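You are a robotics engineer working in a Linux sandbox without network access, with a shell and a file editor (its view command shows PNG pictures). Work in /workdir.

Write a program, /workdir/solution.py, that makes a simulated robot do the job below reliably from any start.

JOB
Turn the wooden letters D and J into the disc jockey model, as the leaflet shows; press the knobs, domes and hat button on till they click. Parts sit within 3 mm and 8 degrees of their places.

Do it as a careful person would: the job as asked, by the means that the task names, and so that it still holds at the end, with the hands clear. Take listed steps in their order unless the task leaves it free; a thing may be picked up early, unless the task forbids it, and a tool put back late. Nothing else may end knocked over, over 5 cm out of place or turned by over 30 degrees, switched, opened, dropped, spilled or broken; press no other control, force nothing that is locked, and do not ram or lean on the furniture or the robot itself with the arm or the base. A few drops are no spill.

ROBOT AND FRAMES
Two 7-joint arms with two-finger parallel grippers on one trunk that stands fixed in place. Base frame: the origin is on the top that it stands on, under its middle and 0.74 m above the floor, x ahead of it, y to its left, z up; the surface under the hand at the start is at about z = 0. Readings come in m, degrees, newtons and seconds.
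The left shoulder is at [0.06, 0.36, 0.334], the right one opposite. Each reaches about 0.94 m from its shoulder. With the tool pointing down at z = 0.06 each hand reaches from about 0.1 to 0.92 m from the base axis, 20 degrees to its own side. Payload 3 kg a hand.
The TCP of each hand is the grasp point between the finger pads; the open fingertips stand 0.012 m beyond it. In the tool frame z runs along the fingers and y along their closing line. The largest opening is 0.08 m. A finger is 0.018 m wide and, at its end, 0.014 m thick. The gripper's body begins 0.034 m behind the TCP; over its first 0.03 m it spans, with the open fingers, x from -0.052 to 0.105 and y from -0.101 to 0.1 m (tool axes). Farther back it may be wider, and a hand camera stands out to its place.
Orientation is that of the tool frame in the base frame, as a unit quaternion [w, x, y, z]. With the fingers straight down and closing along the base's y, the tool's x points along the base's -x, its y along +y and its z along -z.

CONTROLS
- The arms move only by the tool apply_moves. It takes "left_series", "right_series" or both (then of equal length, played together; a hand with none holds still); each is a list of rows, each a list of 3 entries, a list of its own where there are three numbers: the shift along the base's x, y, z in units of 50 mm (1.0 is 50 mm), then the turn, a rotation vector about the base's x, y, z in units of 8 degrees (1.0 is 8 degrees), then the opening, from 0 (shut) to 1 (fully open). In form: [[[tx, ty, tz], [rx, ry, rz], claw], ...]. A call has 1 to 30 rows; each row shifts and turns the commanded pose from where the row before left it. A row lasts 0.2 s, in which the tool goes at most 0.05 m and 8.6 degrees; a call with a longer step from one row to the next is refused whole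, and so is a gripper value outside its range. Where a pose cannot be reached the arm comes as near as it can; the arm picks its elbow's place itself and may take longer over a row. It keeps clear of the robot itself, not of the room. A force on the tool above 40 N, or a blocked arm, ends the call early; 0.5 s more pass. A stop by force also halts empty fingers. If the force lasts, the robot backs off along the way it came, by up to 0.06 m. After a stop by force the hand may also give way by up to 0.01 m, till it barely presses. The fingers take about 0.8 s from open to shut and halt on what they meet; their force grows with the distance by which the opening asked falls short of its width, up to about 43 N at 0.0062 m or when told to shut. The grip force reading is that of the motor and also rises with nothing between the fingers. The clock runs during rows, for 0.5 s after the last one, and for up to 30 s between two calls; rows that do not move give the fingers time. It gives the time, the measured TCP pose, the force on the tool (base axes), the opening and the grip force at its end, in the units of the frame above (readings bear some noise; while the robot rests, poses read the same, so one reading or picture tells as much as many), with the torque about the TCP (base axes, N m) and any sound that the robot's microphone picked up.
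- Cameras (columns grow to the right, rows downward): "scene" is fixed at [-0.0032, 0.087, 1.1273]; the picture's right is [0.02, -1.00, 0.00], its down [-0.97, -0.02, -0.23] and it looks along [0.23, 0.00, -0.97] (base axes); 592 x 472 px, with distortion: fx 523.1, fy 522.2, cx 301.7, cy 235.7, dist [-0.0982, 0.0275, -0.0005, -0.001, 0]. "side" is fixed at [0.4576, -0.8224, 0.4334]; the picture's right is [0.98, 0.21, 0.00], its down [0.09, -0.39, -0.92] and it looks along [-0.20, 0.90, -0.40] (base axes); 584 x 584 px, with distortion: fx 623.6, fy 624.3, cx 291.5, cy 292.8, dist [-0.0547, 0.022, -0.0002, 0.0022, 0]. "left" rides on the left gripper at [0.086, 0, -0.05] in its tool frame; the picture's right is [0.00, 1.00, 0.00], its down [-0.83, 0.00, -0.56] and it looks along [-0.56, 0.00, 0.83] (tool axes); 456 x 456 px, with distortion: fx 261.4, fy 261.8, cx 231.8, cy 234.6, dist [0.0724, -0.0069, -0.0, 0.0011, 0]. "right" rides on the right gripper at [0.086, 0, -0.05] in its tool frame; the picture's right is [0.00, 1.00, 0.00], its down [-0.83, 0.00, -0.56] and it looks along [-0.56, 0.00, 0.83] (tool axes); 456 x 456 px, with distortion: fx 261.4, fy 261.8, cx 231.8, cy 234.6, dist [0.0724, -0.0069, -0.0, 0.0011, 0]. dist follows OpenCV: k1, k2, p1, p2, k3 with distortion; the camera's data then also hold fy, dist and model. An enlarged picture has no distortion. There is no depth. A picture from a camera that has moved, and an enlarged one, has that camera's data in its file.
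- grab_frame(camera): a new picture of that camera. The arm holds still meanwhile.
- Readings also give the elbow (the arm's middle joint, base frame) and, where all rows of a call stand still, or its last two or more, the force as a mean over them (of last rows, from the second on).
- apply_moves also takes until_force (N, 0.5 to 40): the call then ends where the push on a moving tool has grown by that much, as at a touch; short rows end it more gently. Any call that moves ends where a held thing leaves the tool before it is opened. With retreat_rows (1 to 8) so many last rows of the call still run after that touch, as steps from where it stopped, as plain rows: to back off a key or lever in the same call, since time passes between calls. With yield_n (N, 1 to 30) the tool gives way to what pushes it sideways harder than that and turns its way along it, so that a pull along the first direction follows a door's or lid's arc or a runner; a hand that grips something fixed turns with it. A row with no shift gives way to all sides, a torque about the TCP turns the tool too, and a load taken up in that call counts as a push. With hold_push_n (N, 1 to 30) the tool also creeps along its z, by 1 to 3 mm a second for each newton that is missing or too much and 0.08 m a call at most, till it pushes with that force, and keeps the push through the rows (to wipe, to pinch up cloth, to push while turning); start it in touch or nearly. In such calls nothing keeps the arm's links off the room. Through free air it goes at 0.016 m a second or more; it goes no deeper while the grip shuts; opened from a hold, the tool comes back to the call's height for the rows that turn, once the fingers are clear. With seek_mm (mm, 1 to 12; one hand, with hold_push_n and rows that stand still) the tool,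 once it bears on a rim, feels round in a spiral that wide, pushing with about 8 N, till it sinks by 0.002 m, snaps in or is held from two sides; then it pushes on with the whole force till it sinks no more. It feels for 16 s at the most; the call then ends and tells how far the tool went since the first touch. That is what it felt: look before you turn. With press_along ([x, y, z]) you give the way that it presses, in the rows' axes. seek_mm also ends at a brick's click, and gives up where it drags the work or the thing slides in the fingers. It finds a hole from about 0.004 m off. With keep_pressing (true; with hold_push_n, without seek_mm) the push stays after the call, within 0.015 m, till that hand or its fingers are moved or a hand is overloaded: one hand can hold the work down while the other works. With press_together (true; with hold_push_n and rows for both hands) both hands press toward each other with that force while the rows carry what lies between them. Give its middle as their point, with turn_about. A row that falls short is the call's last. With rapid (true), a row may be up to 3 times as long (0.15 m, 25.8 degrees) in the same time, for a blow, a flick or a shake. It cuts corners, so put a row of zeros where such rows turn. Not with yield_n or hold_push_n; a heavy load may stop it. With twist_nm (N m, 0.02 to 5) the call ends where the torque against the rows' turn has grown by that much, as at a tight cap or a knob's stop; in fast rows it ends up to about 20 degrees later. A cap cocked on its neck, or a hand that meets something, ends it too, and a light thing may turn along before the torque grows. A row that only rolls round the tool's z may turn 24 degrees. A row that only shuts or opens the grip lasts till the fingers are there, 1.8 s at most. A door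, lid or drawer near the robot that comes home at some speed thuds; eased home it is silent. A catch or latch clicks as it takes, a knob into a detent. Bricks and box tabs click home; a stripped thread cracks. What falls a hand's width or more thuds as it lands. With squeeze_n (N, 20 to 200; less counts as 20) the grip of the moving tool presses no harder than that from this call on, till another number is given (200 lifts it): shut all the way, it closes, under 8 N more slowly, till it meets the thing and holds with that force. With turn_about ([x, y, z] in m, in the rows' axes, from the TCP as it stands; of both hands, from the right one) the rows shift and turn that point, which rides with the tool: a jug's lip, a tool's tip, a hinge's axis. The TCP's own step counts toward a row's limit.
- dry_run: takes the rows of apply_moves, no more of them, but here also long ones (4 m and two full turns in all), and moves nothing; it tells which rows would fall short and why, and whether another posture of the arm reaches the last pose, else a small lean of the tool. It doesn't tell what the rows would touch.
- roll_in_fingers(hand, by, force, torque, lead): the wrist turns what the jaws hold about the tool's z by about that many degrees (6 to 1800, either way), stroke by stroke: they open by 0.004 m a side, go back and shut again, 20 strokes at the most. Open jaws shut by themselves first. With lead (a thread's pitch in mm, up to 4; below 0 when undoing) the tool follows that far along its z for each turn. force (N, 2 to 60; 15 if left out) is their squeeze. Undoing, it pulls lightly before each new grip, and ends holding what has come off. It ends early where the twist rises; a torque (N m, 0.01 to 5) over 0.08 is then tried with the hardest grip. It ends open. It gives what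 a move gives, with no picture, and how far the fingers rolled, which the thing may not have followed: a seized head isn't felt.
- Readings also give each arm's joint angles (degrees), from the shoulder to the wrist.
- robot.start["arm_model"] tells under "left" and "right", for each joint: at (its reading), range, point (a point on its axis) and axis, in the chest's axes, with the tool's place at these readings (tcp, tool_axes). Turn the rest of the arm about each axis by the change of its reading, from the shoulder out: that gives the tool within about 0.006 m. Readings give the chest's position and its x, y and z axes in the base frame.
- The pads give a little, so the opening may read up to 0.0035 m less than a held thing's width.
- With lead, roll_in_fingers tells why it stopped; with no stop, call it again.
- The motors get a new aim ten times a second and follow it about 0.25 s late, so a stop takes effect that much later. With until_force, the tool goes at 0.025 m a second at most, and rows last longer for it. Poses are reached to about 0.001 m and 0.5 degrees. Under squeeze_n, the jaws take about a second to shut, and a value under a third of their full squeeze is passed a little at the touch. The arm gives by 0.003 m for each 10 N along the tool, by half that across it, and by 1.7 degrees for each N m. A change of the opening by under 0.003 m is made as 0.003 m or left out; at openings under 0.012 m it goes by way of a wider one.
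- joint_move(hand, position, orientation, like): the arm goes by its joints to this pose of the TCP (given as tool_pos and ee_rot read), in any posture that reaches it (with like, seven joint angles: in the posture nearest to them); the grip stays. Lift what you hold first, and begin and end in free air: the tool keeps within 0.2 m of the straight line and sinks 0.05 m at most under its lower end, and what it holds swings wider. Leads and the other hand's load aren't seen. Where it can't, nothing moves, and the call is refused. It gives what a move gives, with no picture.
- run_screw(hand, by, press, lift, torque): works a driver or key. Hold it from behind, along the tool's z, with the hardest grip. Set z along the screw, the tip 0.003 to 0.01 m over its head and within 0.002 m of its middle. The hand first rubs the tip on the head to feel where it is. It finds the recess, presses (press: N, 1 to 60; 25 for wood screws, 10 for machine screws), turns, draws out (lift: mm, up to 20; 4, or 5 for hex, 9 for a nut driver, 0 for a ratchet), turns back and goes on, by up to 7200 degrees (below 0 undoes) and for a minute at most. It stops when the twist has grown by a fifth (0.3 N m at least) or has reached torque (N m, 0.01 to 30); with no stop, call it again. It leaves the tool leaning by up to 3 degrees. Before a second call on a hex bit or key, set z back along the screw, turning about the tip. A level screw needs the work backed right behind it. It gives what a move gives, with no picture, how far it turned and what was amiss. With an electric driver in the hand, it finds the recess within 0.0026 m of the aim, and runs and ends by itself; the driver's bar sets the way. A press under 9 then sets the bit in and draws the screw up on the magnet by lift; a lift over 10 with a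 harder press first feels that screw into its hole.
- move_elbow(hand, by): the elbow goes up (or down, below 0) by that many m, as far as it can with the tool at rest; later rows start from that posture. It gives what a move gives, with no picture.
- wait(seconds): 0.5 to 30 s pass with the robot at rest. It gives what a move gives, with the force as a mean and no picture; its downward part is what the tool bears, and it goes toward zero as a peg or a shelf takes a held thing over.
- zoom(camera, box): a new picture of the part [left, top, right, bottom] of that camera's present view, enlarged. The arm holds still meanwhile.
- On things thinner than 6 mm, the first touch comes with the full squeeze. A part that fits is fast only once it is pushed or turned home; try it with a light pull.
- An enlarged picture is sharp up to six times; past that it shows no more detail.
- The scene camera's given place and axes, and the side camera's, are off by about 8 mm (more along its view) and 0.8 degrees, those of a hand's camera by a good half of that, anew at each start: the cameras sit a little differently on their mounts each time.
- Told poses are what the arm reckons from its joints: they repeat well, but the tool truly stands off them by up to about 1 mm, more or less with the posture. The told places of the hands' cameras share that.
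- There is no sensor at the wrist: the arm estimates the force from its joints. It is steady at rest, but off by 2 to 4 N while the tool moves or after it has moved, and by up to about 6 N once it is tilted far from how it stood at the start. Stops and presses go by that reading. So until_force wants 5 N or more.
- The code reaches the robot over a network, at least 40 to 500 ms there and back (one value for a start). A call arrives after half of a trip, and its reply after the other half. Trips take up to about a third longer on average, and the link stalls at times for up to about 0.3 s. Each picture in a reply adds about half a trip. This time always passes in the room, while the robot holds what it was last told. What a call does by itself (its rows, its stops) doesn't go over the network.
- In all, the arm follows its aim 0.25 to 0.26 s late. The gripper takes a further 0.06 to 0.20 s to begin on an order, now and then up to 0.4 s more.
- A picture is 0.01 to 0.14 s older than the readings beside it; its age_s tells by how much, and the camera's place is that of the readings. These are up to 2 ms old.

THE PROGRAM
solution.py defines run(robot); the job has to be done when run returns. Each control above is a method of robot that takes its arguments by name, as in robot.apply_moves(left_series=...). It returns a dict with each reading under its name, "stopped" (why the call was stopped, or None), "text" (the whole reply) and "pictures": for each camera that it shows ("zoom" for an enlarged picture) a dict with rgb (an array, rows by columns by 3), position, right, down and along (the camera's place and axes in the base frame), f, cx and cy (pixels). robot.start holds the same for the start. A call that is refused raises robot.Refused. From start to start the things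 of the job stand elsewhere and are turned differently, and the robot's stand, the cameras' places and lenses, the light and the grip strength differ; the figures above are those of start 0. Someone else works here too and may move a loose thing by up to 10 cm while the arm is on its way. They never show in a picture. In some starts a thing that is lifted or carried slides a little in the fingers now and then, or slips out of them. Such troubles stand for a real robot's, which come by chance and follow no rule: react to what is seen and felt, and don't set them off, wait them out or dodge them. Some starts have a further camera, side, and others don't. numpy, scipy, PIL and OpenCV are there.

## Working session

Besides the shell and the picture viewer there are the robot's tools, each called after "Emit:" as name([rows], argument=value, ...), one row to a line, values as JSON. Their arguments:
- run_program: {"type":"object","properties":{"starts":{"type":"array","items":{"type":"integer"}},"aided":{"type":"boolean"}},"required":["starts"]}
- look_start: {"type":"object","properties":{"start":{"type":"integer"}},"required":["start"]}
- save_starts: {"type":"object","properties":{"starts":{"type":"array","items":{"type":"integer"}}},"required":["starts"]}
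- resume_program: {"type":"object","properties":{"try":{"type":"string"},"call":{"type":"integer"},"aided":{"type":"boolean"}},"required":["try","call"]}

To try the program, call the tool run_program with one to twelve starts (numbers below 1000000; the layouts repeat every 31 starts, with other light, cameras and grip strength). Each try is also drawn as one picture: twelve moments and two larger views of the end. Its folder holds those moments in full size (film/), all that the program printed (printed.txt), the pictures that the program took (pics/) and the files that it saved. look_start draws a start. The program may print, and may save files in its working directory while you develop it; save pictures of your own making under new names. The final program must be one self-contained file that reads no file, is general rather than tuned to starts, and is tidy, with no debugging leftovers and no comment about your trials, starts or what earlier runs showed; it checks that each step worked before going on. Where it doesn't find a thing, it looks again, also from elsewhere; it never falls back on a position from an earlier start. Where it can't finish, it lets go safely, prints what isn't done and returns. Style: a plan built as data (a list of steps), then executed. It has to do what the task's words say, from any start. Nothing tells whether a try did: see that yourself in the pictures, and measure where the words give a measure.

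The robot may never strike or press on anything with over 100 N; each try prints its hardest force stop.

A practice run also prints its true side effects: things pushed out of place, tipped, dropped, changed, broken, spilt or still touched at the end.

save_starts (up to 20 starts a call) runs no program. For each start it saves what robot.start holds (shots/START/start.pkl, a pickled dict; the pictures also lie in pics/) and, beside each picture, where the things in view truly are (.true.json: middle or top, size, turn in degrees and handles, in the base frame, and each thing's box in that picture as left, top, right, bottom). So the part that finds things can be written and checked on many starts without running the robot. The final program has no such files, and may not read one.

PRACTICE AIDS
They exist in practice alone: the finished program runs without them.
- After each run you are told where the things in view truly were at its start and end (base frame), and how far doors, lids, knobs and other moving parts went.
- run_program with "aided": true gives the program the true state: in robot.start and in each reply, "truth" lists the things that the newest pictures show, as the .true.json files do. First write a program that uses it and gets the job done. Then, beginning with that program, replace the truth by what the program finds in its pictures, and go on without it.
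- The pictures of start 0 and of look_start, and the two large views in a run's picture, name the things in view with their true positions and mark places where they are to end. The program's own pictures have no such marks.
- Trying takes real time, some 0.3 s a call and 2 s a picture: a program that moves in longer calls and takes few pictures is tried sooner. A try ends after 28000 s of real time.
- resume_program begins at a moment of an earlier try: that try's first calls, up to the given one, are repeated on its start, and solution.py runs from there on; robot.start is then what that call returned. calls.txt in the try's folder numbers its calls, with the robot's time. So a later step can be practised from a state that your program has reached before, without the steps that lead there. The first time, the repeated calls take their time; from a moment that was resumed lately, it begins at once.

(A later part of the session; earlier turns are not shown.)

```bash
cd /workdir && cat src/65_reach.py src/30_arm.py
```

```text
# ----------------------------------------------------------------------------
# Choosing grasps, and the lanes along which a hand comes and goes
# ----------------------------------------------------------------------------

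SLACK = 0.008     # the fingers open so much wider than the part
STANDOFF = 0.04   # the empty hand comes and goes so far along its fingers
LEAST_GAP = 0.0008
HAND_UNDERSIDE = np.array([[(x, y, z) for x, y, z in (
    (0.108, 0.01 * s, -0.047), (0.016, 0.1 * s, -0.0335), (-0.016, 0.1 * s, -0.0335), (0.029, 0.1 * s, -0.055),
    (-0.029, 0.1 * s, -0.055), (-0.05, 0.015 * s, -0.044))] for s in np.linspace(-1, 1, 21)])
PAD_OFFSETS = np.array([*itertools.product((0, -4, 4), [0], (2, 5, 7, 8.7)), *itertools.product((-6, 6), [0], (7.5, 9))])


@dataclass(eq=False)
class Grasps:
    """Tool poses in a part's frame, with the width that each holds, its cost, and which of them are turned alike."""
    poses: np.ndarray
    widths: np.ndarray
    costs: np.ndarray
    groups: np.ndarray

    @staticmethod
    def single(pose, width):
        return Grasps(pose[None], np.array([width]), np.zeros(1), np.zeros(1, int))


@lru_cache
def grasps_of(kind):
    """Grasps all round each pinch of a kind in which the pads meet nothing else. Deep, central and near the socket is cheap."""
    found, cloud = [], kind.shape.cloud.astype(np.float32)
    ways = itertools.product(enumerate(kind.pinches), np.arange(24) * 15 * DEG, (0, np.pi))
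    for group, ((rank, (axis, width, places)), angle, flip) in enumerate(ways):
        across = unit(np.cross(axis, Z if abs(axis[2]) < 0.99 else X))
        rot = np.c_[across, axis, np.cross(across, axis)] @ turn(1, angle) @ turn(2, flip)
        for place, offset in itertools.product(np.array(places), PAD_OFFSETS):
            pose = frame(rot, (place - rot @ offset) * MM)
            fingers, hand = hand_distances(cloud, pose, width * MM + SLACK)
            if fingers > 1.5 * MM and hand > 2 * MM and hand_distances(cloud, pose, width * MM)[0] > -0.9 * MM:
                cost = 0.04 * rank + 0.012 * offset[0] ** 2 + 0.004 * offset[2] ** 2 + 0.012 * norm(place[:2])
                found.append((pose, width * MM, cost, group))
    return Grasps(*map(np.array, zip(*found)))


def backed(pose, distance=STANDOFF):
    return pose @ frame(pos=-distance * Z)


def stations(start, end, step):
    """Poses along a straight way, at most a step apart, without its start."""
    count = int(gap(start, end)[0] / step) + 1
    return frame(start[:3, :3], np.linspace(start[:3, 3], end[:3, 3], count + 1)[1:])


def tightness(gaps, least):
    """The cost of gaps at the fingers and at the hand's body; infinite if they are too narrow."""
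    if gaps[0] < least or gaps[1] < least + 2 * MM:
        return np.inf
    return 150 * max(0, 3 * MM - gaps[0]) + 80 * max(0, 9 * MM - gaps[1])


def follow_ways(chain, space, q, ways, least=0.01):
    """Where postures end up along each of several ways from one pose, and the cost of close calls and wild swings."""
    ends, room, berth, swing = [], np.full(len(q), np.inf), np.full(len(q), np.inf), np.zeros(len(q))
    for way in ways:
        here = q
        for pose in way:
            before, distance = here, gap(chain.tool(here), pose)[0]
            here, fine = chain.follow(here, pose)
            outer, own = space.arm_gaps(chain, here)
            room = np.minimum.reduce([room, outer, own - 0.008, np.where(fine, 0.25 * chain.margin(here), 0)])
            berth = np.minimum(berth, own)
            swing = np.maximum(swing, travel_of(before, here) / np.maximum(distance, 0.02))
        ends.append(here)
    costs = 30 * np.maximum(0.025 - room, 0) + 20 * np.maximum(0.055 - berth, 0) + 0.2 * np.maximum(swing - 5, 0)
    return ends, np.where(room > least, costs, np.inf)


def lane_postures(chain, space, pose, ways):
    """The postures at the far end of the first way from which the arm gets along all, with their costs, the best first."""
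    q, valid = chain.solve(pose[None], 24)
    q = q[valid]
    q = q[np.minimum(*space.arm_gaps(chain, q)) > 0.006] if len(q) else q
    if not len(q):
        return q, np.zeros(0)
    ends, costs = follow_ways(chain, space, q, [[pose, *way] for way in ways])
    costs += chain.awkwardness(q)
    order = np.argsort(costs)[:np.isfinite(costs).sum()]
    return ends[0][order], costs[order]


def least_awkwardness(chain, poses):
    solutions = (chain.solve(chunk, 12) for chunk in np.array_split(poses, len(poses) // 400 + 1))
    return np.concatenate([np.where(valid, chain.awkwardness(q), np.inf).min(1) for q, valid in solutions])


@dataclass
class Lane:
    """How a hand gets to a part and away."""
    part: Body
    grasp: np.ndarray      # the tool's pose in the part's frame
    width: float
    ways: list             # tool poses from the part out to the entry, and out to the exit
    space: Space           # what stands close by
    slide: np.ndarray      # by which the part is pushed over the table, if at all
    postures: np.ndarray = None  # in which the arm may enter, the best first

    @property
    def pose(self):
        return self.part.pose @ self.grasp

    def allows(self, pose):
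        """Whether the lane still serves for a pose a little off the one that it was made for."""
        distance, angle = gap(pose, self.pose)
        planned, actual = (self.space.hand_gaps(p, self.width + SLACK) for p in (self.pose, pose))
        return distance < 8 * MM and angle < 8 * DEG and np.all(actual > np.minimum(planned - 2 * MM, 0))


class Site:
    """The ways in which one hand can get at a part in any of several poses at one place, to take it or to leave it.

    A table holds the costs by grasp and pose; its entries rise as they are checked, first for the hand, then for the arm.
    With a slide, the hand pushes the part so far over the table before it lifts.
    """

    def __init__(self, hand, part, part_poses, grasps, placing, least_gap=LEAST_GAP, given_costs=0, slide=0 * X):
        cell = hand.cell
        self.hand, self.part, self.grasps, self.placing, self.least_gap = hand, part, grasps, placing, least_gap
        self.slide = slide
        self.parts = [Body(part.kind, pose) for pose in part_poses]
        self.space = cell.space(hand, hand.other.rest_posture(self.parts[0].centre), more=self.parts[:1], without=[part])
        self.around = cell.near(self.parts[0].centre, 0.19 + norm(slide), without=[part])
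        cloth = cell.cloth[cKDTree(self.parts[0].cloud).query(cell.cloth, distance_upper_bound=0.04)[0] > 0.03]
        self.close = Space(self.around, cloth, self.space.corner, None)
        leans = np.arccos(np.clip(-grasps.poses[:, :3, 2] @ part_poses[:, 2, :3].T, -1, 1))
        costs = given_costs + 0.4 * (leans / (45 * DEG)) ** 2
        rows, columns = np.nonzero(np.isfinite(costs) & (leans < 100 * DEG))
        poses = part_poses[columns] @ grasps.poses[rows]
        hopeful = self.in_the_open(poses, grasps.widths[rows] + SLACK)
        entries, poses = (rows[hopeful], columns[hopeful]), poses[hopeful]
        _, first, family = np.unique(grasps.groups[entries[0]] * len(part_poses) + entries[1],
                                     return_index=True, return_inverse=True)
        self.awkwardness = np.full(costs.shape, np.inf)
        self.awkwardness[entries] = least_awkwardness(hand.chain, poses[first])[family]
        self.costs = costs + self.awkwardness
        self.costs[entries] += cell.rng.normal(0, cell.whim, len(first))[family]
        for pose in hand.shunned:
            distance, angle = gap(poses, pose)
            self.costs[entries] += 2 * np.exp(-(distance / 0.03) ** 2 - (angle / (20 * DEG)) ** 2)
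        self.checks_left, self.misgivings, self.lanes = np.full(costs.shape, 2), np.zeros(costs.shape), {}

    @property
    def barred(self):
        """A column that is infinite for the grasps that are of no use here, and zero for the others."""
        return np.where(np.isfinite(self.costs).any(1, keepdims=True), 0, np.inf)

    def in_the_open(self, poses, openings):
        """A quick sieve: the indices of the poses in which the fingers are above their floor and the hand above all else."""
        origin, tops, kept = self.parts[0].centre - 0.3, np.zeros((150, 150)), np.arange(len(poses))

        def cells(points):
            return tuple(np.moveaxis(np.clip((points - origin)[..., :2] / 0.004, 0, 149).astype(int), -1, 0))

        np.maximum.at(tops, cells(self.close.points), self.close.points[:, 2])
        for corner, side in itertools.product(box_corners(FINGER_BOXES[:1])[1::2], (1, -1)):
            tips = carry(poses[kept], corner * [1, side, 1]) + poses[kept, :3, 1] * side * openings[kept, None] / 2
            kept = kept[tips[:, 2] - self.hand.cell.floor_under(tips) > self.least_gap]
        for corners in HAND_UNDERSIDE:
            points = carry(poses[kept], corners)
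            kept = kept[np.all(points[..., 2] > tops[cells(points)] + self.least_gap + 2 * MM, -1)]
        return kept

    def refine(self, entry):
        rise = self.check_arm(entry) if entry in self.lanes else self.check_hand(entry)
        self.costs[entry] += rise
        self.checks_left[entry] -= 1

    def check_hand(self, entry):
        part, grasp, width = self.parts[entry[1]], self.grasps.poses[entry[0]], self.grasps.widths[entry[0]]
        pose, load = part.pose @ grasp, Body(part.kind, inverse(grasp))
        end, opening = shifted(pose, self.slide), width + SLACK
        loaded = opening if self.slide.any() else width

        def passage(start, end, opening, step=0.018, by_part=True):
            for station in stations(start, end, step):
                gaps = self.close.hand_gaps(station, opening)
                if by_part:
                    gaps = np.minimum(gaps, np.add(hand_distances(part.cloud, station, opening), 0.5 * MM))
                yield tightness(gaps, self.least_gap)

        def costs():
            yield from passage(pose, pose, opening)
            yield from passage(pose, end, loaded, 0.01, by_part=False)
            yield from passage(pose, standoff, opening)
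            riders = np.vstack([finger_balls(loaded), load_balls(load)])
            tops.append(self.close.clear_above(shifted(end, STANDOFF * UP), riders))
            yield from passage(end, tops[0], loaded, by_part=False)
            tops.append(self.space.clear_above(standoff, finger_balls(opening)))
            yield from passage(standoff, tops[1], opening)

        standoff, tops, worst = backed(pose), [], 0
        for cost in costs():
            worst = max(worst, cost)
            if np.isinf(worst):
                return worst
        sweep = stations(pose, end, 0.06) if self.slide.any() else []
        ways = [[*sweep, *stations(end, tops[0], 0.06)], [standoff, *stations(standoff, tops[1], 0.06)]]
        self.lanes[entry] = Lane(part, grasp, width, ways if self.placing else ways[::-1], self.close, self.slide)
        return worst + self.blindness(part, pose, width)

    def blindness(self, part, pose, width):
        """A cost for what the camera would miss, from just above: of the part, or of what lies round its seat."""
        hover = shifted(pose, 0.02 * UP)
        eye, screens = carry(hover, CAMERA_MOUNT[:3, 3]), finger_bodies(FINGER, hover, width)
        points = part.cloud[::len(part.shape.cloud) // 12]
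        if self.placing:
            seat = part.pose[:3, 3]
            points = np.vstack([seat + 0.005 * UP + turn(2, np.arange(6) * 60 * DEG) @ (r * X) for r in (0.007, 0.018)])
            screens.append(part.moved(frame(pos=0.02 * UP)))
        return 0.8 * np.mean(nearest_depth(self.around + screens, eye, points - eye) < 0.93)

    def check_arm(self, entry):
        lane = self.lanes[entry]
        lane.postures, costs = lane_postures(self.hand.chain, self.space, lane.pose, lane.ways)
        if not len(costs):
            self.misgivings[self.grasps.groups == self.grasps.groups[entry[0]], entry[1]] += 0.7
        return costs[0] - self.awkwardness[entry] if len(costs) else np.inf


def best_lanes(sites, limit=np.inf, effort=3000, haste=0.1):
    """The cheapest grasp that passes all checks at all sites: its cost and its lane at each.

    Each check that an entry has yet to pass counts against it by a growing haste, so that not all near equals are tried.
    """
    grasp_costs = sites[0].grasps.costs
    rows = np.arange(len(grasp_costs))
    for _ in range(effort):
        rows = rows[grasp_costs[rows] + sum(site.costs[rows].min(1) for site in sites) < limit]
        if not len(rows):
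            break
        ranks = [site.costs[rows] + (haste + site.misgivings[rows] / 2) * site.checks_left[rows] for site in sites]
        best = np.argmin(grasp_costs[rows] + sum(rank.min(1) for rank in ranks))
        entries = {site: (rows[best], rank[best].argmin()) for site, rank in zip(sites, ranks)}
        site = max(sites, key=lambda site: site.checks_left[entries[site]])
        if not site.checks_left[entries[site]]:
            return (grasp_costs[rows[best]] + sum(site.costs[entries[site]] for site in sites),
                    [site.lanes[entries[site]] for site in sites])
        site.refine(entries[site])
        haste += 0.002 * np.isfinite(site.costs[entries[site]])
    return np.inf, None

# ----------------------------------------------------------------------------
# Kinematics and the robot's own shape
# ----------------------------------------------------------------------------

UPPER_ARM, FOREARM, ELBOW_OFFSET, WRIST_OFFSET, TOOL_LENGTH = 0.316, 0.384, 0.0825, 0.088, 0.207
LINKS = [frame(turn(0, twist * DEG), turn(0, twist * DEG) @ [a, 0, d]) for a, d, twist in (
    (0, 0, 0), (0, 0, -90), (0, UPPER_ARM, 90), (ELBOW_OFFSET, 0, 90),
    (-ELBOW_OFFSET, FOREARM, -90), (0, 0, 90), (WRIST_OFFSET, 0, 90))]
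TOOL = frame(turn(2, np.pi), [0, 0, TOOL_LENGTH])
CAMERA_MOUNT = frame(turn(1, -34.23 * DEG) @ turn(2, 90 * DEG), [0.0863, 0, -0.0507])

# Balls (link, x, y, z, radius) that cover an arm; link 0 is its foot and link 8 the tool.
BALLS = np.array([
    (0, 0, 0, -0.29, 0.078), (0, -0.075, 0, -0.29, 0.08), (0, 0, 0, -0.21, 0.064),
    (1, 0, 0, -0.16, 0.06), (1, 0, -0.02, -0.1, 0.062), (1, 0, -0.04, -0.04, 0.062), (1, 0, -0.075, 0, 0.06),
    (2, 0, 0, 0.025, 0.06), (2, 0, 0, 0.075, 0.06), (2, 0, -0.06, 0.035, 0.06), (2, 0, -0.115, 0.01, 0.06),
    (2, 0, -0.17, 0, 0.06), (3, 0, 0, -0.1, 0.06), (3, 0.03, 0.015, -0.05, 0.06), (3, 0.08, 0.02, 0, 0.056),
    (3, 0.08, 0.062, 0, 0.056), (4, 0, 0, 0.02, 0.056), (4, 0, 0, 0.062, 0.056), (4, -0.05, 0.045, 0.02, 0.06),
    (4, -0.082, 0.095, 0, 0.06), (5, 0, 0, -0.225, 0.06), (5, 0, 0.03, -0.185, 0.052), (5, 0, 0.07, -0.14, 0.037),
    (5, 0, 0.085, -0.1, 0.035), (5, 0, 0.09, -0.055, 0.038), (5, 0, 0.08, 0, 0.053), (5, 0, 0.035, 0, 0.053),
    (6, 0, 0, 0.005, 0.053), (6, 0.045, 0.01, 0, 0.05), (6, 0.088, 0.04, 0, 0.05), (6, 0.088, -0.01, 0, 0.05),
    (8, 0, 0, -0.13, 0.05), (8, 0.058, 0, -0.122, 0.032), (8, 0, -0.058, -0.122, 0.032)]
    + [(8, 0, y, -0.08, 0.035) for y in (-0.075, -0.038, 0, 0.038, 0.075)]
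    + [(8, 0, y, -0.052, 0.026) for y in (-0.084, -0.056, -0.028, 0, 0.028, 0.056, 0.084)]
    + [(8, 0.093, 0, -0.06, 0.022), (8, 0.05, 0, -0.078, 0.018), (8, -0.038, 0, -0.063, 0.027)])
BALL_LINK, BALL_RADIUS = BALLS[:, 0].astype(int), BALLS[:, 4]
ON_HAND = (BALL_LINK == 8) & (BALLS[:, 3] > -0.1)
ON_SHOULDER = (BALL_LINK < 2) | ((BALL_LINK == 2) & (norm(BALLS[:, 1:4]) < 0.1))
# Balls round a foot, from the point under the shoulder with y inward, that the controller keeps both arms well off.
KEEP_OUT = np.array([(0.005, 0.005, 0.03, 0.082), (0.005, 0.005, 0.075, 0.0795), (0.005, 0.005, 0.12, 0.077)])
SELF_PAIRS = (((BALL_LINK[:, None] <= 2) & (BALL_LINK >= 5)) | ((BALL_LINK[:, None] <= 4) & (BALL_LINK == 8))
              | ((BALL_LINK[:, None] == 5) & (BALLS[:, None, 3] < -0.09) & ON_HAND))


class Chain:
    """One seven-joint arm: poses from joint angles, and joint angles from poses."""

    def __init__(self, side, start):
        model = start['arm_model'][side]
        mirror = -1 if side == 'left' else 1
        self.signs = np.array([mirror, 1, mirror, -1, mirror, -1, mirror]) * DEG
        self.zero = np.array([0, 0, 0, 0, 0, np.pi, 0])
        ends = np.array([self.from_reading(end) for end in np.transpose(model['range'])])
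        self.low, self.high = ends.min(0), ends.max(0)
        self.shoulder = np.array(start['chest position']) + model['point'][0]
        self.keep_out = KEEP_OUT * [1, mirror, 1, 1] + [*self.shoulder[:2], 0, 0]
        self.rest = np.array([0, -0.3, 0, -2.0, 0, 1.7, 0])

    def from_reading(self, degrees):
        return np.asarray(degrees) * self.signs + self.zero

    def to_reading(self, q):
        return ((q - self.zero) / self.signs).tolist()

    def links(self, q):
        """Frames of the foot, the seven links and the tool, stacked on the third axis from the end."""
        q = np.asarray(q)
        out = [np.broadcast_to(frame(pos=self.shoulder), q.shape[:-1] + (4, 4))]
        for i, link in enumerate(LINKS):
            out.append(out[-1] @ link @ frame(turn(2, q[..., i])))
        return np.stack(out + [out[-1] @ TOOL], -3)

    def tool(self, q):
        return self.links(q)[..., 8, :, :]

    @staticmethod
    def balls(links):
        own = links[..., BALL_LINK, :3, :]
        return np.einsum('...ij,...j->...i', own[..., :3], BALLS[:, 1:4]) + own[..., 3]

    def margin(self, q):
        return np.minimum(q - self.low, self.high - q).min(-1)

    def awkwardness(self, q):
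        """Small for a posture with the elbow up and every joint well inside its range."""
        room = np.minimum(q - self.low, self.high - q)
        weights = np.array([0.04, 0.05, 0.3, 0.02, 0.15, 0.03, 0.02])
        stretched = np.maximum(q[..., 3] + 0.9, 0)
        return ((q - self.rest) ** 2 @ weights + 6 * np.sum(np.maximum(0.3 - room, 0) ** 2, -1)
                + 6 * stretched ** 2)

    def solve(self, poses, samples=48):
        """All postures for each pose, with the last joint sampled: (poses, postures, 7) and their validity."""
        q7 = np.linspace(self.low[6], self.high[6], samples + 2)[1:-1]
        flange = (poses @ inverse(TOOL))[:, None]
        rot6 = flange[..., :3, :3] @ turn(2, -q7) @ LINKS[6][:3, :3].T
        to_shoulder = self.shoulder - flange[..., :3, 3] + WRIST_OFFSET * rot6[..., 0]
        vx, vy, vz = np.einsum('...ji,...j->i...', rot6, to_shoulder)
        a, upper, fore = ELBOW_OFFSET, UPPER_ARM, FOREARM
        along, across = upper * fore - a * a, a * (upper + fore)
        bend = (norm(to_shoulder) ** 2 - 2 * a * a - upper ** 2 - fore ** 2) / (2 * np.hypot(along, across))
        q4 = -np.arctan2(across, along) - np.arccos(np.clip(bend, -1, 1))
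        ux = a - a * np.cos(q4) - upper * np.sin(q4)
        swing = (a * np.sin(q4) - upper * np.cos(q4) - fore) / np.maximum(np.hypot(vx, vy), 1e-9)
        found = []
        for branch in (1, -1):
            q6 = (np.arctan2(vx, vy) + branch * np.arccos(np.clip(swing, -1, 1)) + 1) % (2 * np.pi) - 1
            q5 = np.arctan2(vz * np.sign(ux), (np.cos(q6) * vx - np.sin(q6) * vy) * np.sign(ux))
            rot3 = rot6
            for link, angle in ((5, q6), (4, q5), (3, q4)):
                rot3 = rot3 @ turn(2, -angle) @ LINKS[link][:3, :3].T
            for flip in (1, -1):
                found.append(np.stack([
                    np.arctan2(flip * rot3[..., 1, 2], flip * rot3[..., 0, 2]),
                    flip * np.arccos(np.clip(rot3[..., 2, 2], -1, 1)),
                    np.arctan2(flip * rot3[..., 2, 1], -flip * rot3[..., 2, 0]),
                    q4, q5, q6, np.broadcast_to(q7, q4.shape)], -1))
        q = np.concatenate(found, 1)
        return q, np.tile((np.abs(bend) < 1) & (np.abs(swing) < 1), 4) & (self.margin(q) > 1.5 * DEG)

    def follow(self, q, pose):
        """The postures reached from q by the least joint motion to nearby poses, and whether they get there."""
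        q = np.array(q)
        for _ in range(6):
            links = self.links(q)
            tool, axes = links[:, 8], links[:, 1:8, :3, 2]
            jacobian = np.concatenate([np.cross(axes, tool[:, None, :3, 3] - links[:, 1:8, :3, 3]), axes * 0.3], -1)
            miss = np.concatenate([pose[..., :3, 3] - tool[:, :3, 3],
                                   0.3 * vector_of(pose[..., :3, :3] @ np.swapaxes(tool[:, :3, :3], 1, 2))], -1)
            square = np.swapaxes(jacobian, 1, 2) @ jacobian + 1e-5 * np.eye(6)
            q += np.clip((jacobian @ np.linalg.solve(square, miss[..., None]))[..., 0], -0.4, 0.4)
        return q, (norm(miss) < 1 * MM) & (self.margin(q) > 1 * DEG)
```

```bash
cd /workdir && cat src/25_kit.py src/55_room.py && sed -n 1,75p src/58_search.py
```

```text
# ----------------------------------------------------------------------------
# The kit. A part's frame lies in the mouth of its socket, with z up and -y to the front.
# ----------------------------------------------------------------------------

ROUND = 24
X, Y, Z = np.eye(3)
STAGE_TOP = 18


@dataclass(eq=False)
class Kind:
    """A sort of thing: its look, how many turns about z leave it the same, and where fingers can pinch it."""
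    pieces: list
    turns: int = 1
    pinches: list = ()  # (closing axis, width, places), in millimetres
    label: str = None   # the colour of a small mark that gives it away

    @cached_property
    def shape(self):
        return Shape(self.pieces)

    @cached_property
    def volume(self):
        return sum(ConvexHull(points * MM).volume for colour, points in self.pieces if colour == self.pieces[0][0])

    @property
    def colour(self):
        return COLOUR_INDEX[self.pieces[0][0]]

    @property
    def symmetries(self):
        return frame(turn(2, np.arange(self.turns) * 2 * np.pi / self.turns))

    @cached_property
    def middle(self):
        """The centre of its weight."""
        grid = self.shape.low + np.ptp(self.shape.corners, axis=0) * (np.argwhere(np.ones((15, 15, 15))) + 0.5) / 15
        return grid[self.shape.depth(grid) < 0].mean(0)

    def standing(self, rot):
        """The pose in which it touches a level top when turned so, with its weight over the origin."""
        corners = (self.shape.corners - self.middle) @ rot.T
        return frame(rot, -corners[:, 2].min() * UP - rot @ self.middle)

    @cached_property
    def rests(self):
        """The poses in which it lies firmly on a level top; the most upright first."""
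        found = []
        for x, y, z, _ in sorted(ConvexHull(self.shape.corners - self.middle).equations, key=lambda face: -face[3]):
            rot = rot_onto((0, np.hypot(x, y), z) if self.turns == ROUND else (x, y, z), -UP)
            if all(rot[2] @ other[2, :3] < np.cos(8 * DEG) for other in found):
                pose = self.standing(rot)
                corners, height = carry(pose, self.shape.corners), carry(pose, self.middle)[2]
                foot = corners[corners[:, 2] < 0.35 * MM, :2]
                if len(foot) > 2 and ConvexHull(foot, qhull_options='QJ').equations[:, 2].max() < -0.12 * height:
                    found.append(pose)
        return np.array(sorted(found, key=lambda pose: -pose[2, 2]))

    def tipped(self, rest):
        """Poses tipped a little out of a rest, from which it drops back into it."""
        for axis in (X, -X, Y, -Y):
            poses = [self.standing(rot_of(axis * angle * DEG) @ rest[:3, :3]) for angle in (15, 22, 25)]
            if np.all(np.diff(carry(np.array(poses), self.middle)[:, 2]) > 0):
                yield poses[0]


@dataclass(eq=False)
class Body:
    kind: Kind
    pose: np.ndarray
    step: object = None  # the step of the plan that has put it in its place

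    @property
    def shape(self):
        return self.kind.shape

    @cached_property
    def centre(self):
        return carry(self.pose, self.shape.centre)

    @property
    def cloud(self):
        return carry(self.pose, self.shape.cloud)

    def moved(self, by):
        return Body(self.kind, by @ self.pose, self.step)

    def move(self, by):
        self.pose, self.centre = by @ self.pose, carry(by, self.centre)


def painted(colour, *pieces):
    return [(colour, piece) for piece in pieces]


def both_sides(piece, by=(0, 0, 0)):
    return [(piece + by) * [side, 1, 1] for side in (1, -1)]


def round_socket(radius):
    return painted('hole', patch(radius + 1.1, 0, -1))


def slot(width, depth):
    return painted('hole', slab(width + 2.2, depth + 2.2, (-0.03, 0)))


def round_rod(start, end, shares, degrees):
    """Pinches on a rod of 10 mm, at shares of its length and turned round it by so many degrees."""
    way = np.subtract(end, start)
    ring = rot_of(np.outer(np.array(degrees) * DEG, unit(way))) @ unit(np.cross(way, UP))
    return [(axis, 10, start + np.outer(shares, way)) for axis in ring]


def cone(radius, z, rim, dot):
    return [(colour, upright(patch(r, 0, layer) + (0, z, 0), -20))
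            for colour, r, layer in (('grey', radius, 1), ('black', radius - rim, 2), ('grey', dot, 3))]


def letter_j():
    bend = np.linspace(180, 270, 7)
    outer = [(-23, 27)] + arc((-9, 14), 14, bend) + arc((9, 14), 14, bend + 90) + [(23, 45)]
    inner = [(-11, 27)] + arc((-6, 18), 5, bend) + arc((6, 18), 5, bend + 90) + [(11, 45)]
    return band(outer, inner, 20) + [block((-14, 23), (-10, 10), (45, 54))]


def letter_d():
    bend = np.linspace(0, 180, 17)
    outer, inner = arc((0, 8.8), (26, 25.9), bend), arc((0, 10), (14.1, 15.1), bend)
    return band(outer, inner, 20) + [prism([(-26, 0), (26, 0), outer[0], inner[0], inner[-1], outer[-1]], 20)]


def headband():
    outer = [(34, -42)] + arc((0, -25.7), (34, 34.3), np.linspace(0, 77, 9))
    inner = [(28.5, -42)] + arc((0, -25.7), (28.5, 28.7), np.linspace(0, 75, 9))
    cup = lathe([(11, 28.5), (13, 30.5), (13, 37.5), (10, 40.5)], 24)[:, ::-1] - 50 * Z
    return [half for piece in band(outer, inner, 12) + [cup] for half in both_sides(piece)]


def toy_arm(path):
    return (painted('green', slab(16, 18, (0, 13))) + painted('wood', *limb(path, 5), ball(path[-1], 6))
            + slot(7, 7))


REACHING_PATH = [(-3.4, -11.2, 6), (-14, -26, 6), (-15.2, -48, 6)]
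RAISED_PATH = [(10.9, 0, 7), (22.8, 0, 9.7), (24.9, 0, 12.4), (24, 0, 38)]

STAGE_PEGS = Kind(painted('wood', *both_sides(peg(3, STAGE_TOP, 11, 1), (43, -42, 0)),
                          *(tenon(18, 8, STAGE_TOP, 10.2, 1.1) + (x, y, 0) for x, y in ((-96, 30), (0, 24), (96, 30)))))
STAGE = Kind(painted('wood', slab(250, 160, (0, STAGE_TOP))) + STAGE_PEGS.pieces)
LEG = Kind(painted('white', lathe([(12, 0), (12, 40)])) + painted('wood', peg(3, 40, 21, 1.2)) + round_socket(3),
           ROUND, [(X, 24, [(0, 0, z) for z in (30, 20, 10)])])
DESK = Kind(painted('yellow', slab(136, 54, (0, 10))) + painted('wood', tenon(8, 18, 10, 7, 1.2))
            + painted('hole', *both_sides(patch(3.25, 10), 43 * X), *both_sides(patch(4.2, 0, -1), 43 * X)),
            2, [(Y, 54, [(x, 0, 6) for x in (0, 20, 45)]), (Z, 10, [(58, 0, 5), (20, 18, 5), (20, -18, 5)])])
RECORD = Kind(painted('black', lathe([(21, 0), (21, 9)], 48)) + painted('yellow', patch(8.1, 9))
              + painted('black', patch(4.5, 9, 2)), ROUND, [(X, 42, [(0, 0, 6)]), (Z, 9, [(14, 0, 4.5)])], 'yellow')
MIXER = Kind(painted('purple', slab(28, 48, (0, 14)))
             + painted('wood', *(peg(2.5, 14, 7, 1) + y * Y for y in (-13, 13))) + slot(8, 18),
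             2, [(Y, 48, [(0, 0, 7)]), (X, 28, [(0, 0, 7), (0, 14, 7)])])
KNOB = Kind(painted('orange', lathe([(7, 0), (7, 13.5), (5.5, 15)])) + round_socket(2.5),
            ROUND, [(X, 14, [(0, 0, 9), (0, 0, 5)])])
TROUSERS = Kind(painted('blue', slab(38, 24, (0, 46))) + painted('wood', tenon(18, 8, 46, 10, 1.2)) + slot(18, 8)
                + painted('white', *(shoe for y in (-12, 12) for shoe in both_sides(upright(np.vstack(
                    [patch(3, 0) + (x, 4, 0) for x in (4.5, 15)]), y)))),
                2, [(X, 38, [(0, 0, z) for z in (36, 23, 10)]),
                    (Y, 24, [(x, 0, z) for x in (0, 10) for z in (36, 23, 10)]), (Z, 56, [(0, 0, 28)])])
SHIRT = Kind(painted('green', prism([(19, 0), (36, 17), (36, 24), (-36, 24), (-36, 17), (-19, 0)], 24),
                     slab(35, 24, (24, 39)))
             + painted('wood', tenon(14, 8, 39, 9, 1.1), *both_sides(tenon(7, 7, 24, 10, 1.1), 27 * X)) + slot(18, 8),
             2, [(Y, 24, [(0, 0, 30), (0, 0, 19), (0, 0, 8), (22, 0, 16)]), (X, 72, [(0, 0, 20.5)]),
                 (Z, 48, [(0, 0, 24)])])
REACHING_ARM = Kind(toy_arm(REACHING_PATH), 1, [(X, 16, [(0, 1, 7)]), (Z, 13, [(0, 1, 6.5)])]
                    + round_rod(*REACHING_PATH[:2], [0.45], (0, 15, -15))
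                    + round_rod(*REACHING_PATH[1:], [0.45], (0, 15, -15, 30, -30, 68, -72, 90))
                    + [(turn(2, yaw * DEG) @ turn(1, roll * DEG) @ X, 12, REACHING_PATH[2:])
                       for yaw in (0, 25, -25) for roll in (0, 15, -15)])
RAISED_ARM = Kind(toy_arm(RAISED_PATH), 1, [(Y, 18, [(0, 0, 7), (3, 0, 7)]), (Z, 13, [(-2, 0, 6.5)]), (X, 38, [(11, 0, 10)])]
                  + round_rod(*RAISED_PATH[2:], (0.5, 0.63), (0, 79, 101, 90, 60, 120, 30, 150)))
HEAD = Kind(painted('orange', *letter_j()) + painted('wood', tenon(14, 8, 54, 7, 1.2)) + slot(14, 8), 1,
            [(Y, 20, [(0, 0, 49), (16, 0, 47), (17, 0, 30), (0, 0, 7), (-16, 0, 17)]), (X, 46, [(0, 0, 20)]),
             (X, 12, [(17, 0, 33)]), (Z, 61, [(0, 0, 30.5)])])
HAT = Kind(painted('red', *letter_d()) + painted('wood', tenon(7, 7, 34, 9, 1), peg(2.5, 43, 7, 1)) + slot(14, 8), 2,
           [(Y, 20, [(0, 0, 29), (18, 0, 16), (0, 0, 5)]), (X, 52, [(0, 0, 5)])])
HEADPHONES = Kind(painted('teal', slab(18, 16, (0, 8.7)), *headband()) + painted('hole', slab(7.6, 7.6, (-0.03, 8.73))),
                  2, [(Y, 16, [(0, 0, 4.5)]), (X, 68, [(0, 0, -28)]), (Y, 12, [(22, 0, -3.5), (31, 0, -26)]),
                      (X, 5.5, [(31.2, 0, -27)]),
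                      (unit(X + Z), 6, [(22, 0, -3.5)]), (X, 12, [(34.5, 0, -50)]), (Y, 26, [(34, 0, -50)])])
BUTTON = Kind(painted('white', lathe([(7.5, 0), (7.5, 11.5), (6, 13)])) + round_socket(2.5),
              ROUND, [(X, 15, [(0, 0, 7)])])
SPEAKER = Kind(painted('black', slab(44, 40, (0, 62))) + painted('wood', peg(3, 62, 8, 1.2)) + slot(18, 8)
               + cone(16.1, 21, 2.3, 4.9) + cone(7.8, 47, 1.1, 2.4),
               1, [(axis, width, [(0, 0, z) for z in (50, 31, 12)]) for axis, width in ((X, 44), (Y, 40))])
DOME = Kind(painted('pink', lathe([(12, 0), (12, 13.4), (10.8, 18.5), (9, 21.2), (6.1, 24)]))
            + round_socket(3), ROUND, [(X, 24, [(0, 0, 8)])])

FINGER = Kind(painted('black', block((-8.8, 8.8), (0, 9.5), (-5.8, 9.5)))
              + painted('white', block((-8.8, 8.8), (9.5, 14.4), (-5.8, 9.5)), np.vstack(
                  [block((-8.4, 8.4), (8.2, 15.8), (-5.8,)), block((-12.2, 12.2), (20.5, 28.5), (-30,))])))

# ----------------------------------------------------------------------------
# The room
# ----------------------------------------------------------------------------

TABLE = np.array([0.8, 1.4])
TRUNK = Kind(painted('black', lathe([(50, 0), (50, 80)]), block((-100, 75), (-30, 30), (80, 108)),
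                     *limb([(0, 0, 100), (-200, 0, 900)], 24)))
FOOT = Kind(painted('white', lathe([(74, 0), (74, 15), (60, 130)]), np.vstack([block((-155, -10), (-98, 98), (0, 18)), slab(90, 130, (0, 18))])))
LEAFLET = Kind(painted('white', block((0, 200), (-210, 210), (0, 4)), prism([(0, 4), (5, 4), (165, 259), (161, 262)], 420),
                       prism([(130, 200), (180, 4), (190, 4), (136, 208)], 330)))
LEAFLET_FROM_CORNER = np.array([-0.211, -0.7, 0])
BOARD = Kind(painted('wood', slab(270, 240, (0, 6))))
PEG_BOARD = Kind(BOARD.pieces + painted('wood', *(slab(width, depth, (6, top)) + (x, y, 0) for x, y, width, depth, top in (
    (92, -42, 16, 16, 72), (92, -42, 8, 8, 80), (92, 79, 8, 14, 16), (-25, 89, 7, 7, 16), (-62, -96, 7, 7, 16)))))
CLOTH_PEAK, CLOTH_SLOPES = np.array([0.025, -0.02, 0.068]), np.array([0.45, 0.25, 0])
MAP_STEP = 0.003


def heaped(points):
    """Of the points that look like the cloth from above, those that lie under the slopes of its heap."""
    return points[points[:, 2] < CLOTH_PEAK[2] - norm((points - points.mean(0) - CLOTH_PEAK) * CLOTH_SLOPES)]


def warmth(rgb):
    return np.log((rgb[..., 0] + 8) / (rgb[..., 2] + 8))


def find_corner(views, guess=(0.72, 0.75), reach=(0.22, 0.35)):
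    """The table's far left corner, from where its warm wood gives way to the pale walls and the leaflet."""
    pairs = []
    for step in (0.012, 0.025):
        pairs += [((-step, y, 0), (step, y, 0)) for y in np.arange(-1.38, 0, 0.03) if abs(y + 0.7) > 0.3]
        pairs += [((x, -step, 0), (x, step, 0)) for x in np.arange(-0.7, 0, 0.03)]
        slope = np.array([0.16, 0, 0.26])
        pairs += [LEAFLET_FROM_CORNER + y * Y + [-step * X, step / 2 * unit(slope)] for y in np.arange(-0.2, 0.21, 0.02)]
        pairs += [LEAFLET_FROM_CORNER + share * slope + np.outer([0.21 + step, 0.21 - step / 2], side * Y)
                  for share in np.arange(0.03, 0.5, 0.05) for side in (1, -1)]
    pairs = np.array(pairs)
    corners = np.array(list(itertools.product(*(np.arange(a - b, a + b, 0.006) for a, b in zip(guess, reach)), [0])))
    score = np.zeros(len(corners))
    for view in views:
        for chunk in np.array_split(np.arange(len(corners)), len(corners) // 300 + 1):
            pixels, depth = view.project(corners[chunk, None, None] + pairs)
            warm = warmth(view.sample(pixels, 1.5))
            seen = (view.holds(pixels) & (depth > 0.1)).all(-1)
            score[chunk] += (seen * np.clip(warm[..., 0] - warm[..., 1] - 0.03, -0.15, 0.15)).sum(-1)
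    return corners[score.argmax()]


def warmth_slopes(views, origin, size):
    """How the wood's warmth changes along x and y on a level map, averaged over the views."""
    to_world = np.array([[0, MAP_STEP, origin[0]], [MAP_STEP, 0, origin[1]], [0, 0, origin[2]], [0, 0, 1]])
    total, count = np.zeros((2, size, size), np.float32), np.full((size, size), 0.3, np.float32)
    for view in views:
        warm, wood = (cv2.warpPerspective(np.float32(layer), view.matrix @ to_world, (size, size),
                                          flags=cv2.INTER_LINEAR | cv2.WARP_INVERSE_MAP)
                      for layer in (cv2.GaussianBlur(warmth(view.rgb), (0, 0), 1.5), view.labels == WOOD))
        seen = cv2.erode(wood, np.ones((4, 4))) > 0.5
        total += np.clip(np.gradient(warm), -0.04, 0.04) * seen
        count += seen
    return cv2.GaussianBlur(np.dstack(total / count), (0, 0), 0.8)


def find_slab(views, kind, middle, reach, yaws, others, apart):
    """The best place near a middle, and so far apart from other bodies, for a wooden slab darker than the table."""
    half = kind.shape.corners[:8].max(0)
    size = int(2 * (reach + 0.16) / MAP_STEP)
    origin = np.r_[middle[:2] - size * MAP_STEP / 2, half[2]]
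    slopes = warmth_slopes(views, origin, size)
    points = origin + MAP_STEP * np.dstack([*np.indices((size, size)), np.zeros((size, size))])
    sides = np.round(half[:2] / MAP_STEP).astype(int)
    free = (norm(points[..., :2] - middle[:2]) < reach) & (np.abs(points[..., 0] - middle[0]) < 0.25)
    for body in others:
        free &= norm((points - body.centre)[..., :2]) > apart
    layers, best = np.float32(np.dstack([slopes, free])), (-1, None)
    for yaw in yaws:
        warp = cv2.getRotationMatrix2D((size / 2, size / 2), -yaw, 1)
        turned, rot, score = cv2.warpAffine(layers, warp, free.shape), turn(2, yaw * DEG), 0
        for axis in (0, 1):
            rise = ndimage.uniform_filter1d(turned[..., :2] @ np.float32(rot[:2, axis]), 2 * sides[1 - axis], 1 - axis)
            score += sum(np.sqrt(np.maximum(side * np.roll(rise, side * sides[axis], axis), 0)) for side in (1, -1))
        spot = np.unravel_index(np.argmax(score * (turned[..., 2] == 1)), score.shape)
        if score[spot] > best[0]:
            place = middle * [1, 1, 0] + rot[:, :2] @ (np.array(spot) - size / 2) * MAP_STEP
            best = (score[spot], frame(rot, place))
    return Body(kind, best[1])


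def spread_out(points, count):
    """Indices of points that lie as far apart as may be."""
    chosen, distance = [0], norm(points - points[0])
    for _ in range(min(count, len(points)) - 1):
        chosen.append(distance.argmax())
        distance = np.minimum(distance, norm(points - points[chosen[-1]]))
    return np.array(chosen)


class Outline:
    """A blob's paint in one view: samples of its border, and for each pixel the way to where the paint may be."""

    def __init__(self, sight, blob):
        self.view = view = sight.view
        pixels, depth = view.project(blob.points)
        self.scale = view.focal[0] * MM / max(depth.mean(), 0.03)
        self.step = max(1.0, 0.6 * self.scale)
        self.origin = pixels.min(0) - 40 * self.scale
        shape = np.minimum((pixels.max(0) + 40 * self.scale - self.origin) / self.step, 500).astype(int)
        grid = self.origin + self.step * np.stack(np.indices(shape), -1)
        labels = sight.labels_at(view.eye + view.rays(grid.reshape(-1, 2)) * depth.mean()).reshape(shape)
        lumps = ndimage.label(ndimage.binary_opening(labels == blob.colour))[0]
        touched = lumps[self.cells(pixels)]
        own = np.isin(lumps, touched[touched > 0])
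        border = grid[own & ~ndimage.binary_erosion(own)]
        self.border = border[spread_out(border, 36)] if len(border) > 12 else None
        self.border_terms = None if self.border is None else np.float32(np.c_[-2 * self.border, np.ones(len(self.border))])
        barred = (labels == WOOD) | ((labels == BACKDROP) & (blob.colour < WHITE))
        nearest = ndimage.distance_transform_edt(barred, return_distances=False, return_indices=True)
        self.pull = np.moveaxis(nearest - np.indices(shape), 0, -1) * self.step
        self.shape = shape

    def cells(self, pixels):
        return tuple(np.moveaxis(np.round((pixels - self.origin) / self.step).astype(int), -1, 0))

    def misses(self, points):
        """For sets of model points: those that should move in the picture, and by how many pixels."""
        pixels = self.view.project(points)[0]
        outside = self.pull[self.cells(np.clip(pixels[:, :40], self.origin, self.origin + (self.shape - 1) * self.step))]
        nearest = np.argmin(self.border_terms @ np.float32([*np.moveaxis(pixels, -1, 0), dot(pixels, pixels)]).swapaxes(0, 1), -1)
        uncovered = self.border - np.take_along_axis(pixels, nearest[..., None], 1)
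        return (np.concatenate([points[:, :40], np.take_along_axis(points, nearest[..., None], 1)], 1),
                np.concatenate([outside, uncovered], 1))


def guess_poses(kind, blob, outlines, count, rng):
    """Unlike poses in which a kind's paint fills the outlines, the likeliest first."""
    points, _, colours = kind.shape.skin
    paint = points[colours == blob.colour]
    paint, hull = paint[spread_out(paint, 120)], points[spread_out(points, 30)]
    ups = [up for up in itertools.product((0, 1, -1), repeat=3) if 0 < np.abs(up).sum() < 3]
    rots = np.concatenate([turn(2, np.arange(12) * 30 * DEG) @ rot_onto(up, UP) for up in ups])
    places = np.vstack([np.tile(blob.centre, (len(rots), 1)), rng.choice(blob.points, len(rots))])
    rots = np.concatenate([rots, rots])
    poses = frame(rots, places - rots @ paint.mean(0))
    for width, keep in ((12, 432), (8, 300), (6, 200), (4, 150), (3, 120), (3, 100), (2, 80), (2, 80), (2, 80)):
        centres, cloud = carry(poses, paint.mean(0)), carry(poses, paint)
        square = np.diag([1 / (20 * MM)] * 3 + [1 / (25 * DEG)] * 3) ** 2 * 4
        slope, cost = 0, 0
        for outline in outlines:
            moving, offsets = outline.misses(cloud)
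            size = norm(offsets) / outline.scale
            jacobian = motion_jacobian(outline.view, moving, unit(offsets), centres[:, None]) / outline.scale
            weighted = np.swapaxes(jacobian, 1, 2) / (width ** 2 + size ** 2)[:, None]
            square, slope = square + weighted @ jacobian, slope + weighted @ size[..., None]
            cost += np.log1p((size / width) ** 2).mean(-1) / len(outlines)
        poses = nudged(poses, 1.3 * np.linalg.solve(square, slope)[..., 0], centres)
        lowest = carry(poses, hull)[..., 2].min(-1)
        cost += np.log1p((np.minimum(lowest + 2 * MM, 0) / (8 * MM)) ** 2)
        order = np.argsort(cost)[:keep]
        poses, cost = poses[order], cost[order]
    chosen = []
    for pose in poses[cost < cost[0] + 0.35]:
```

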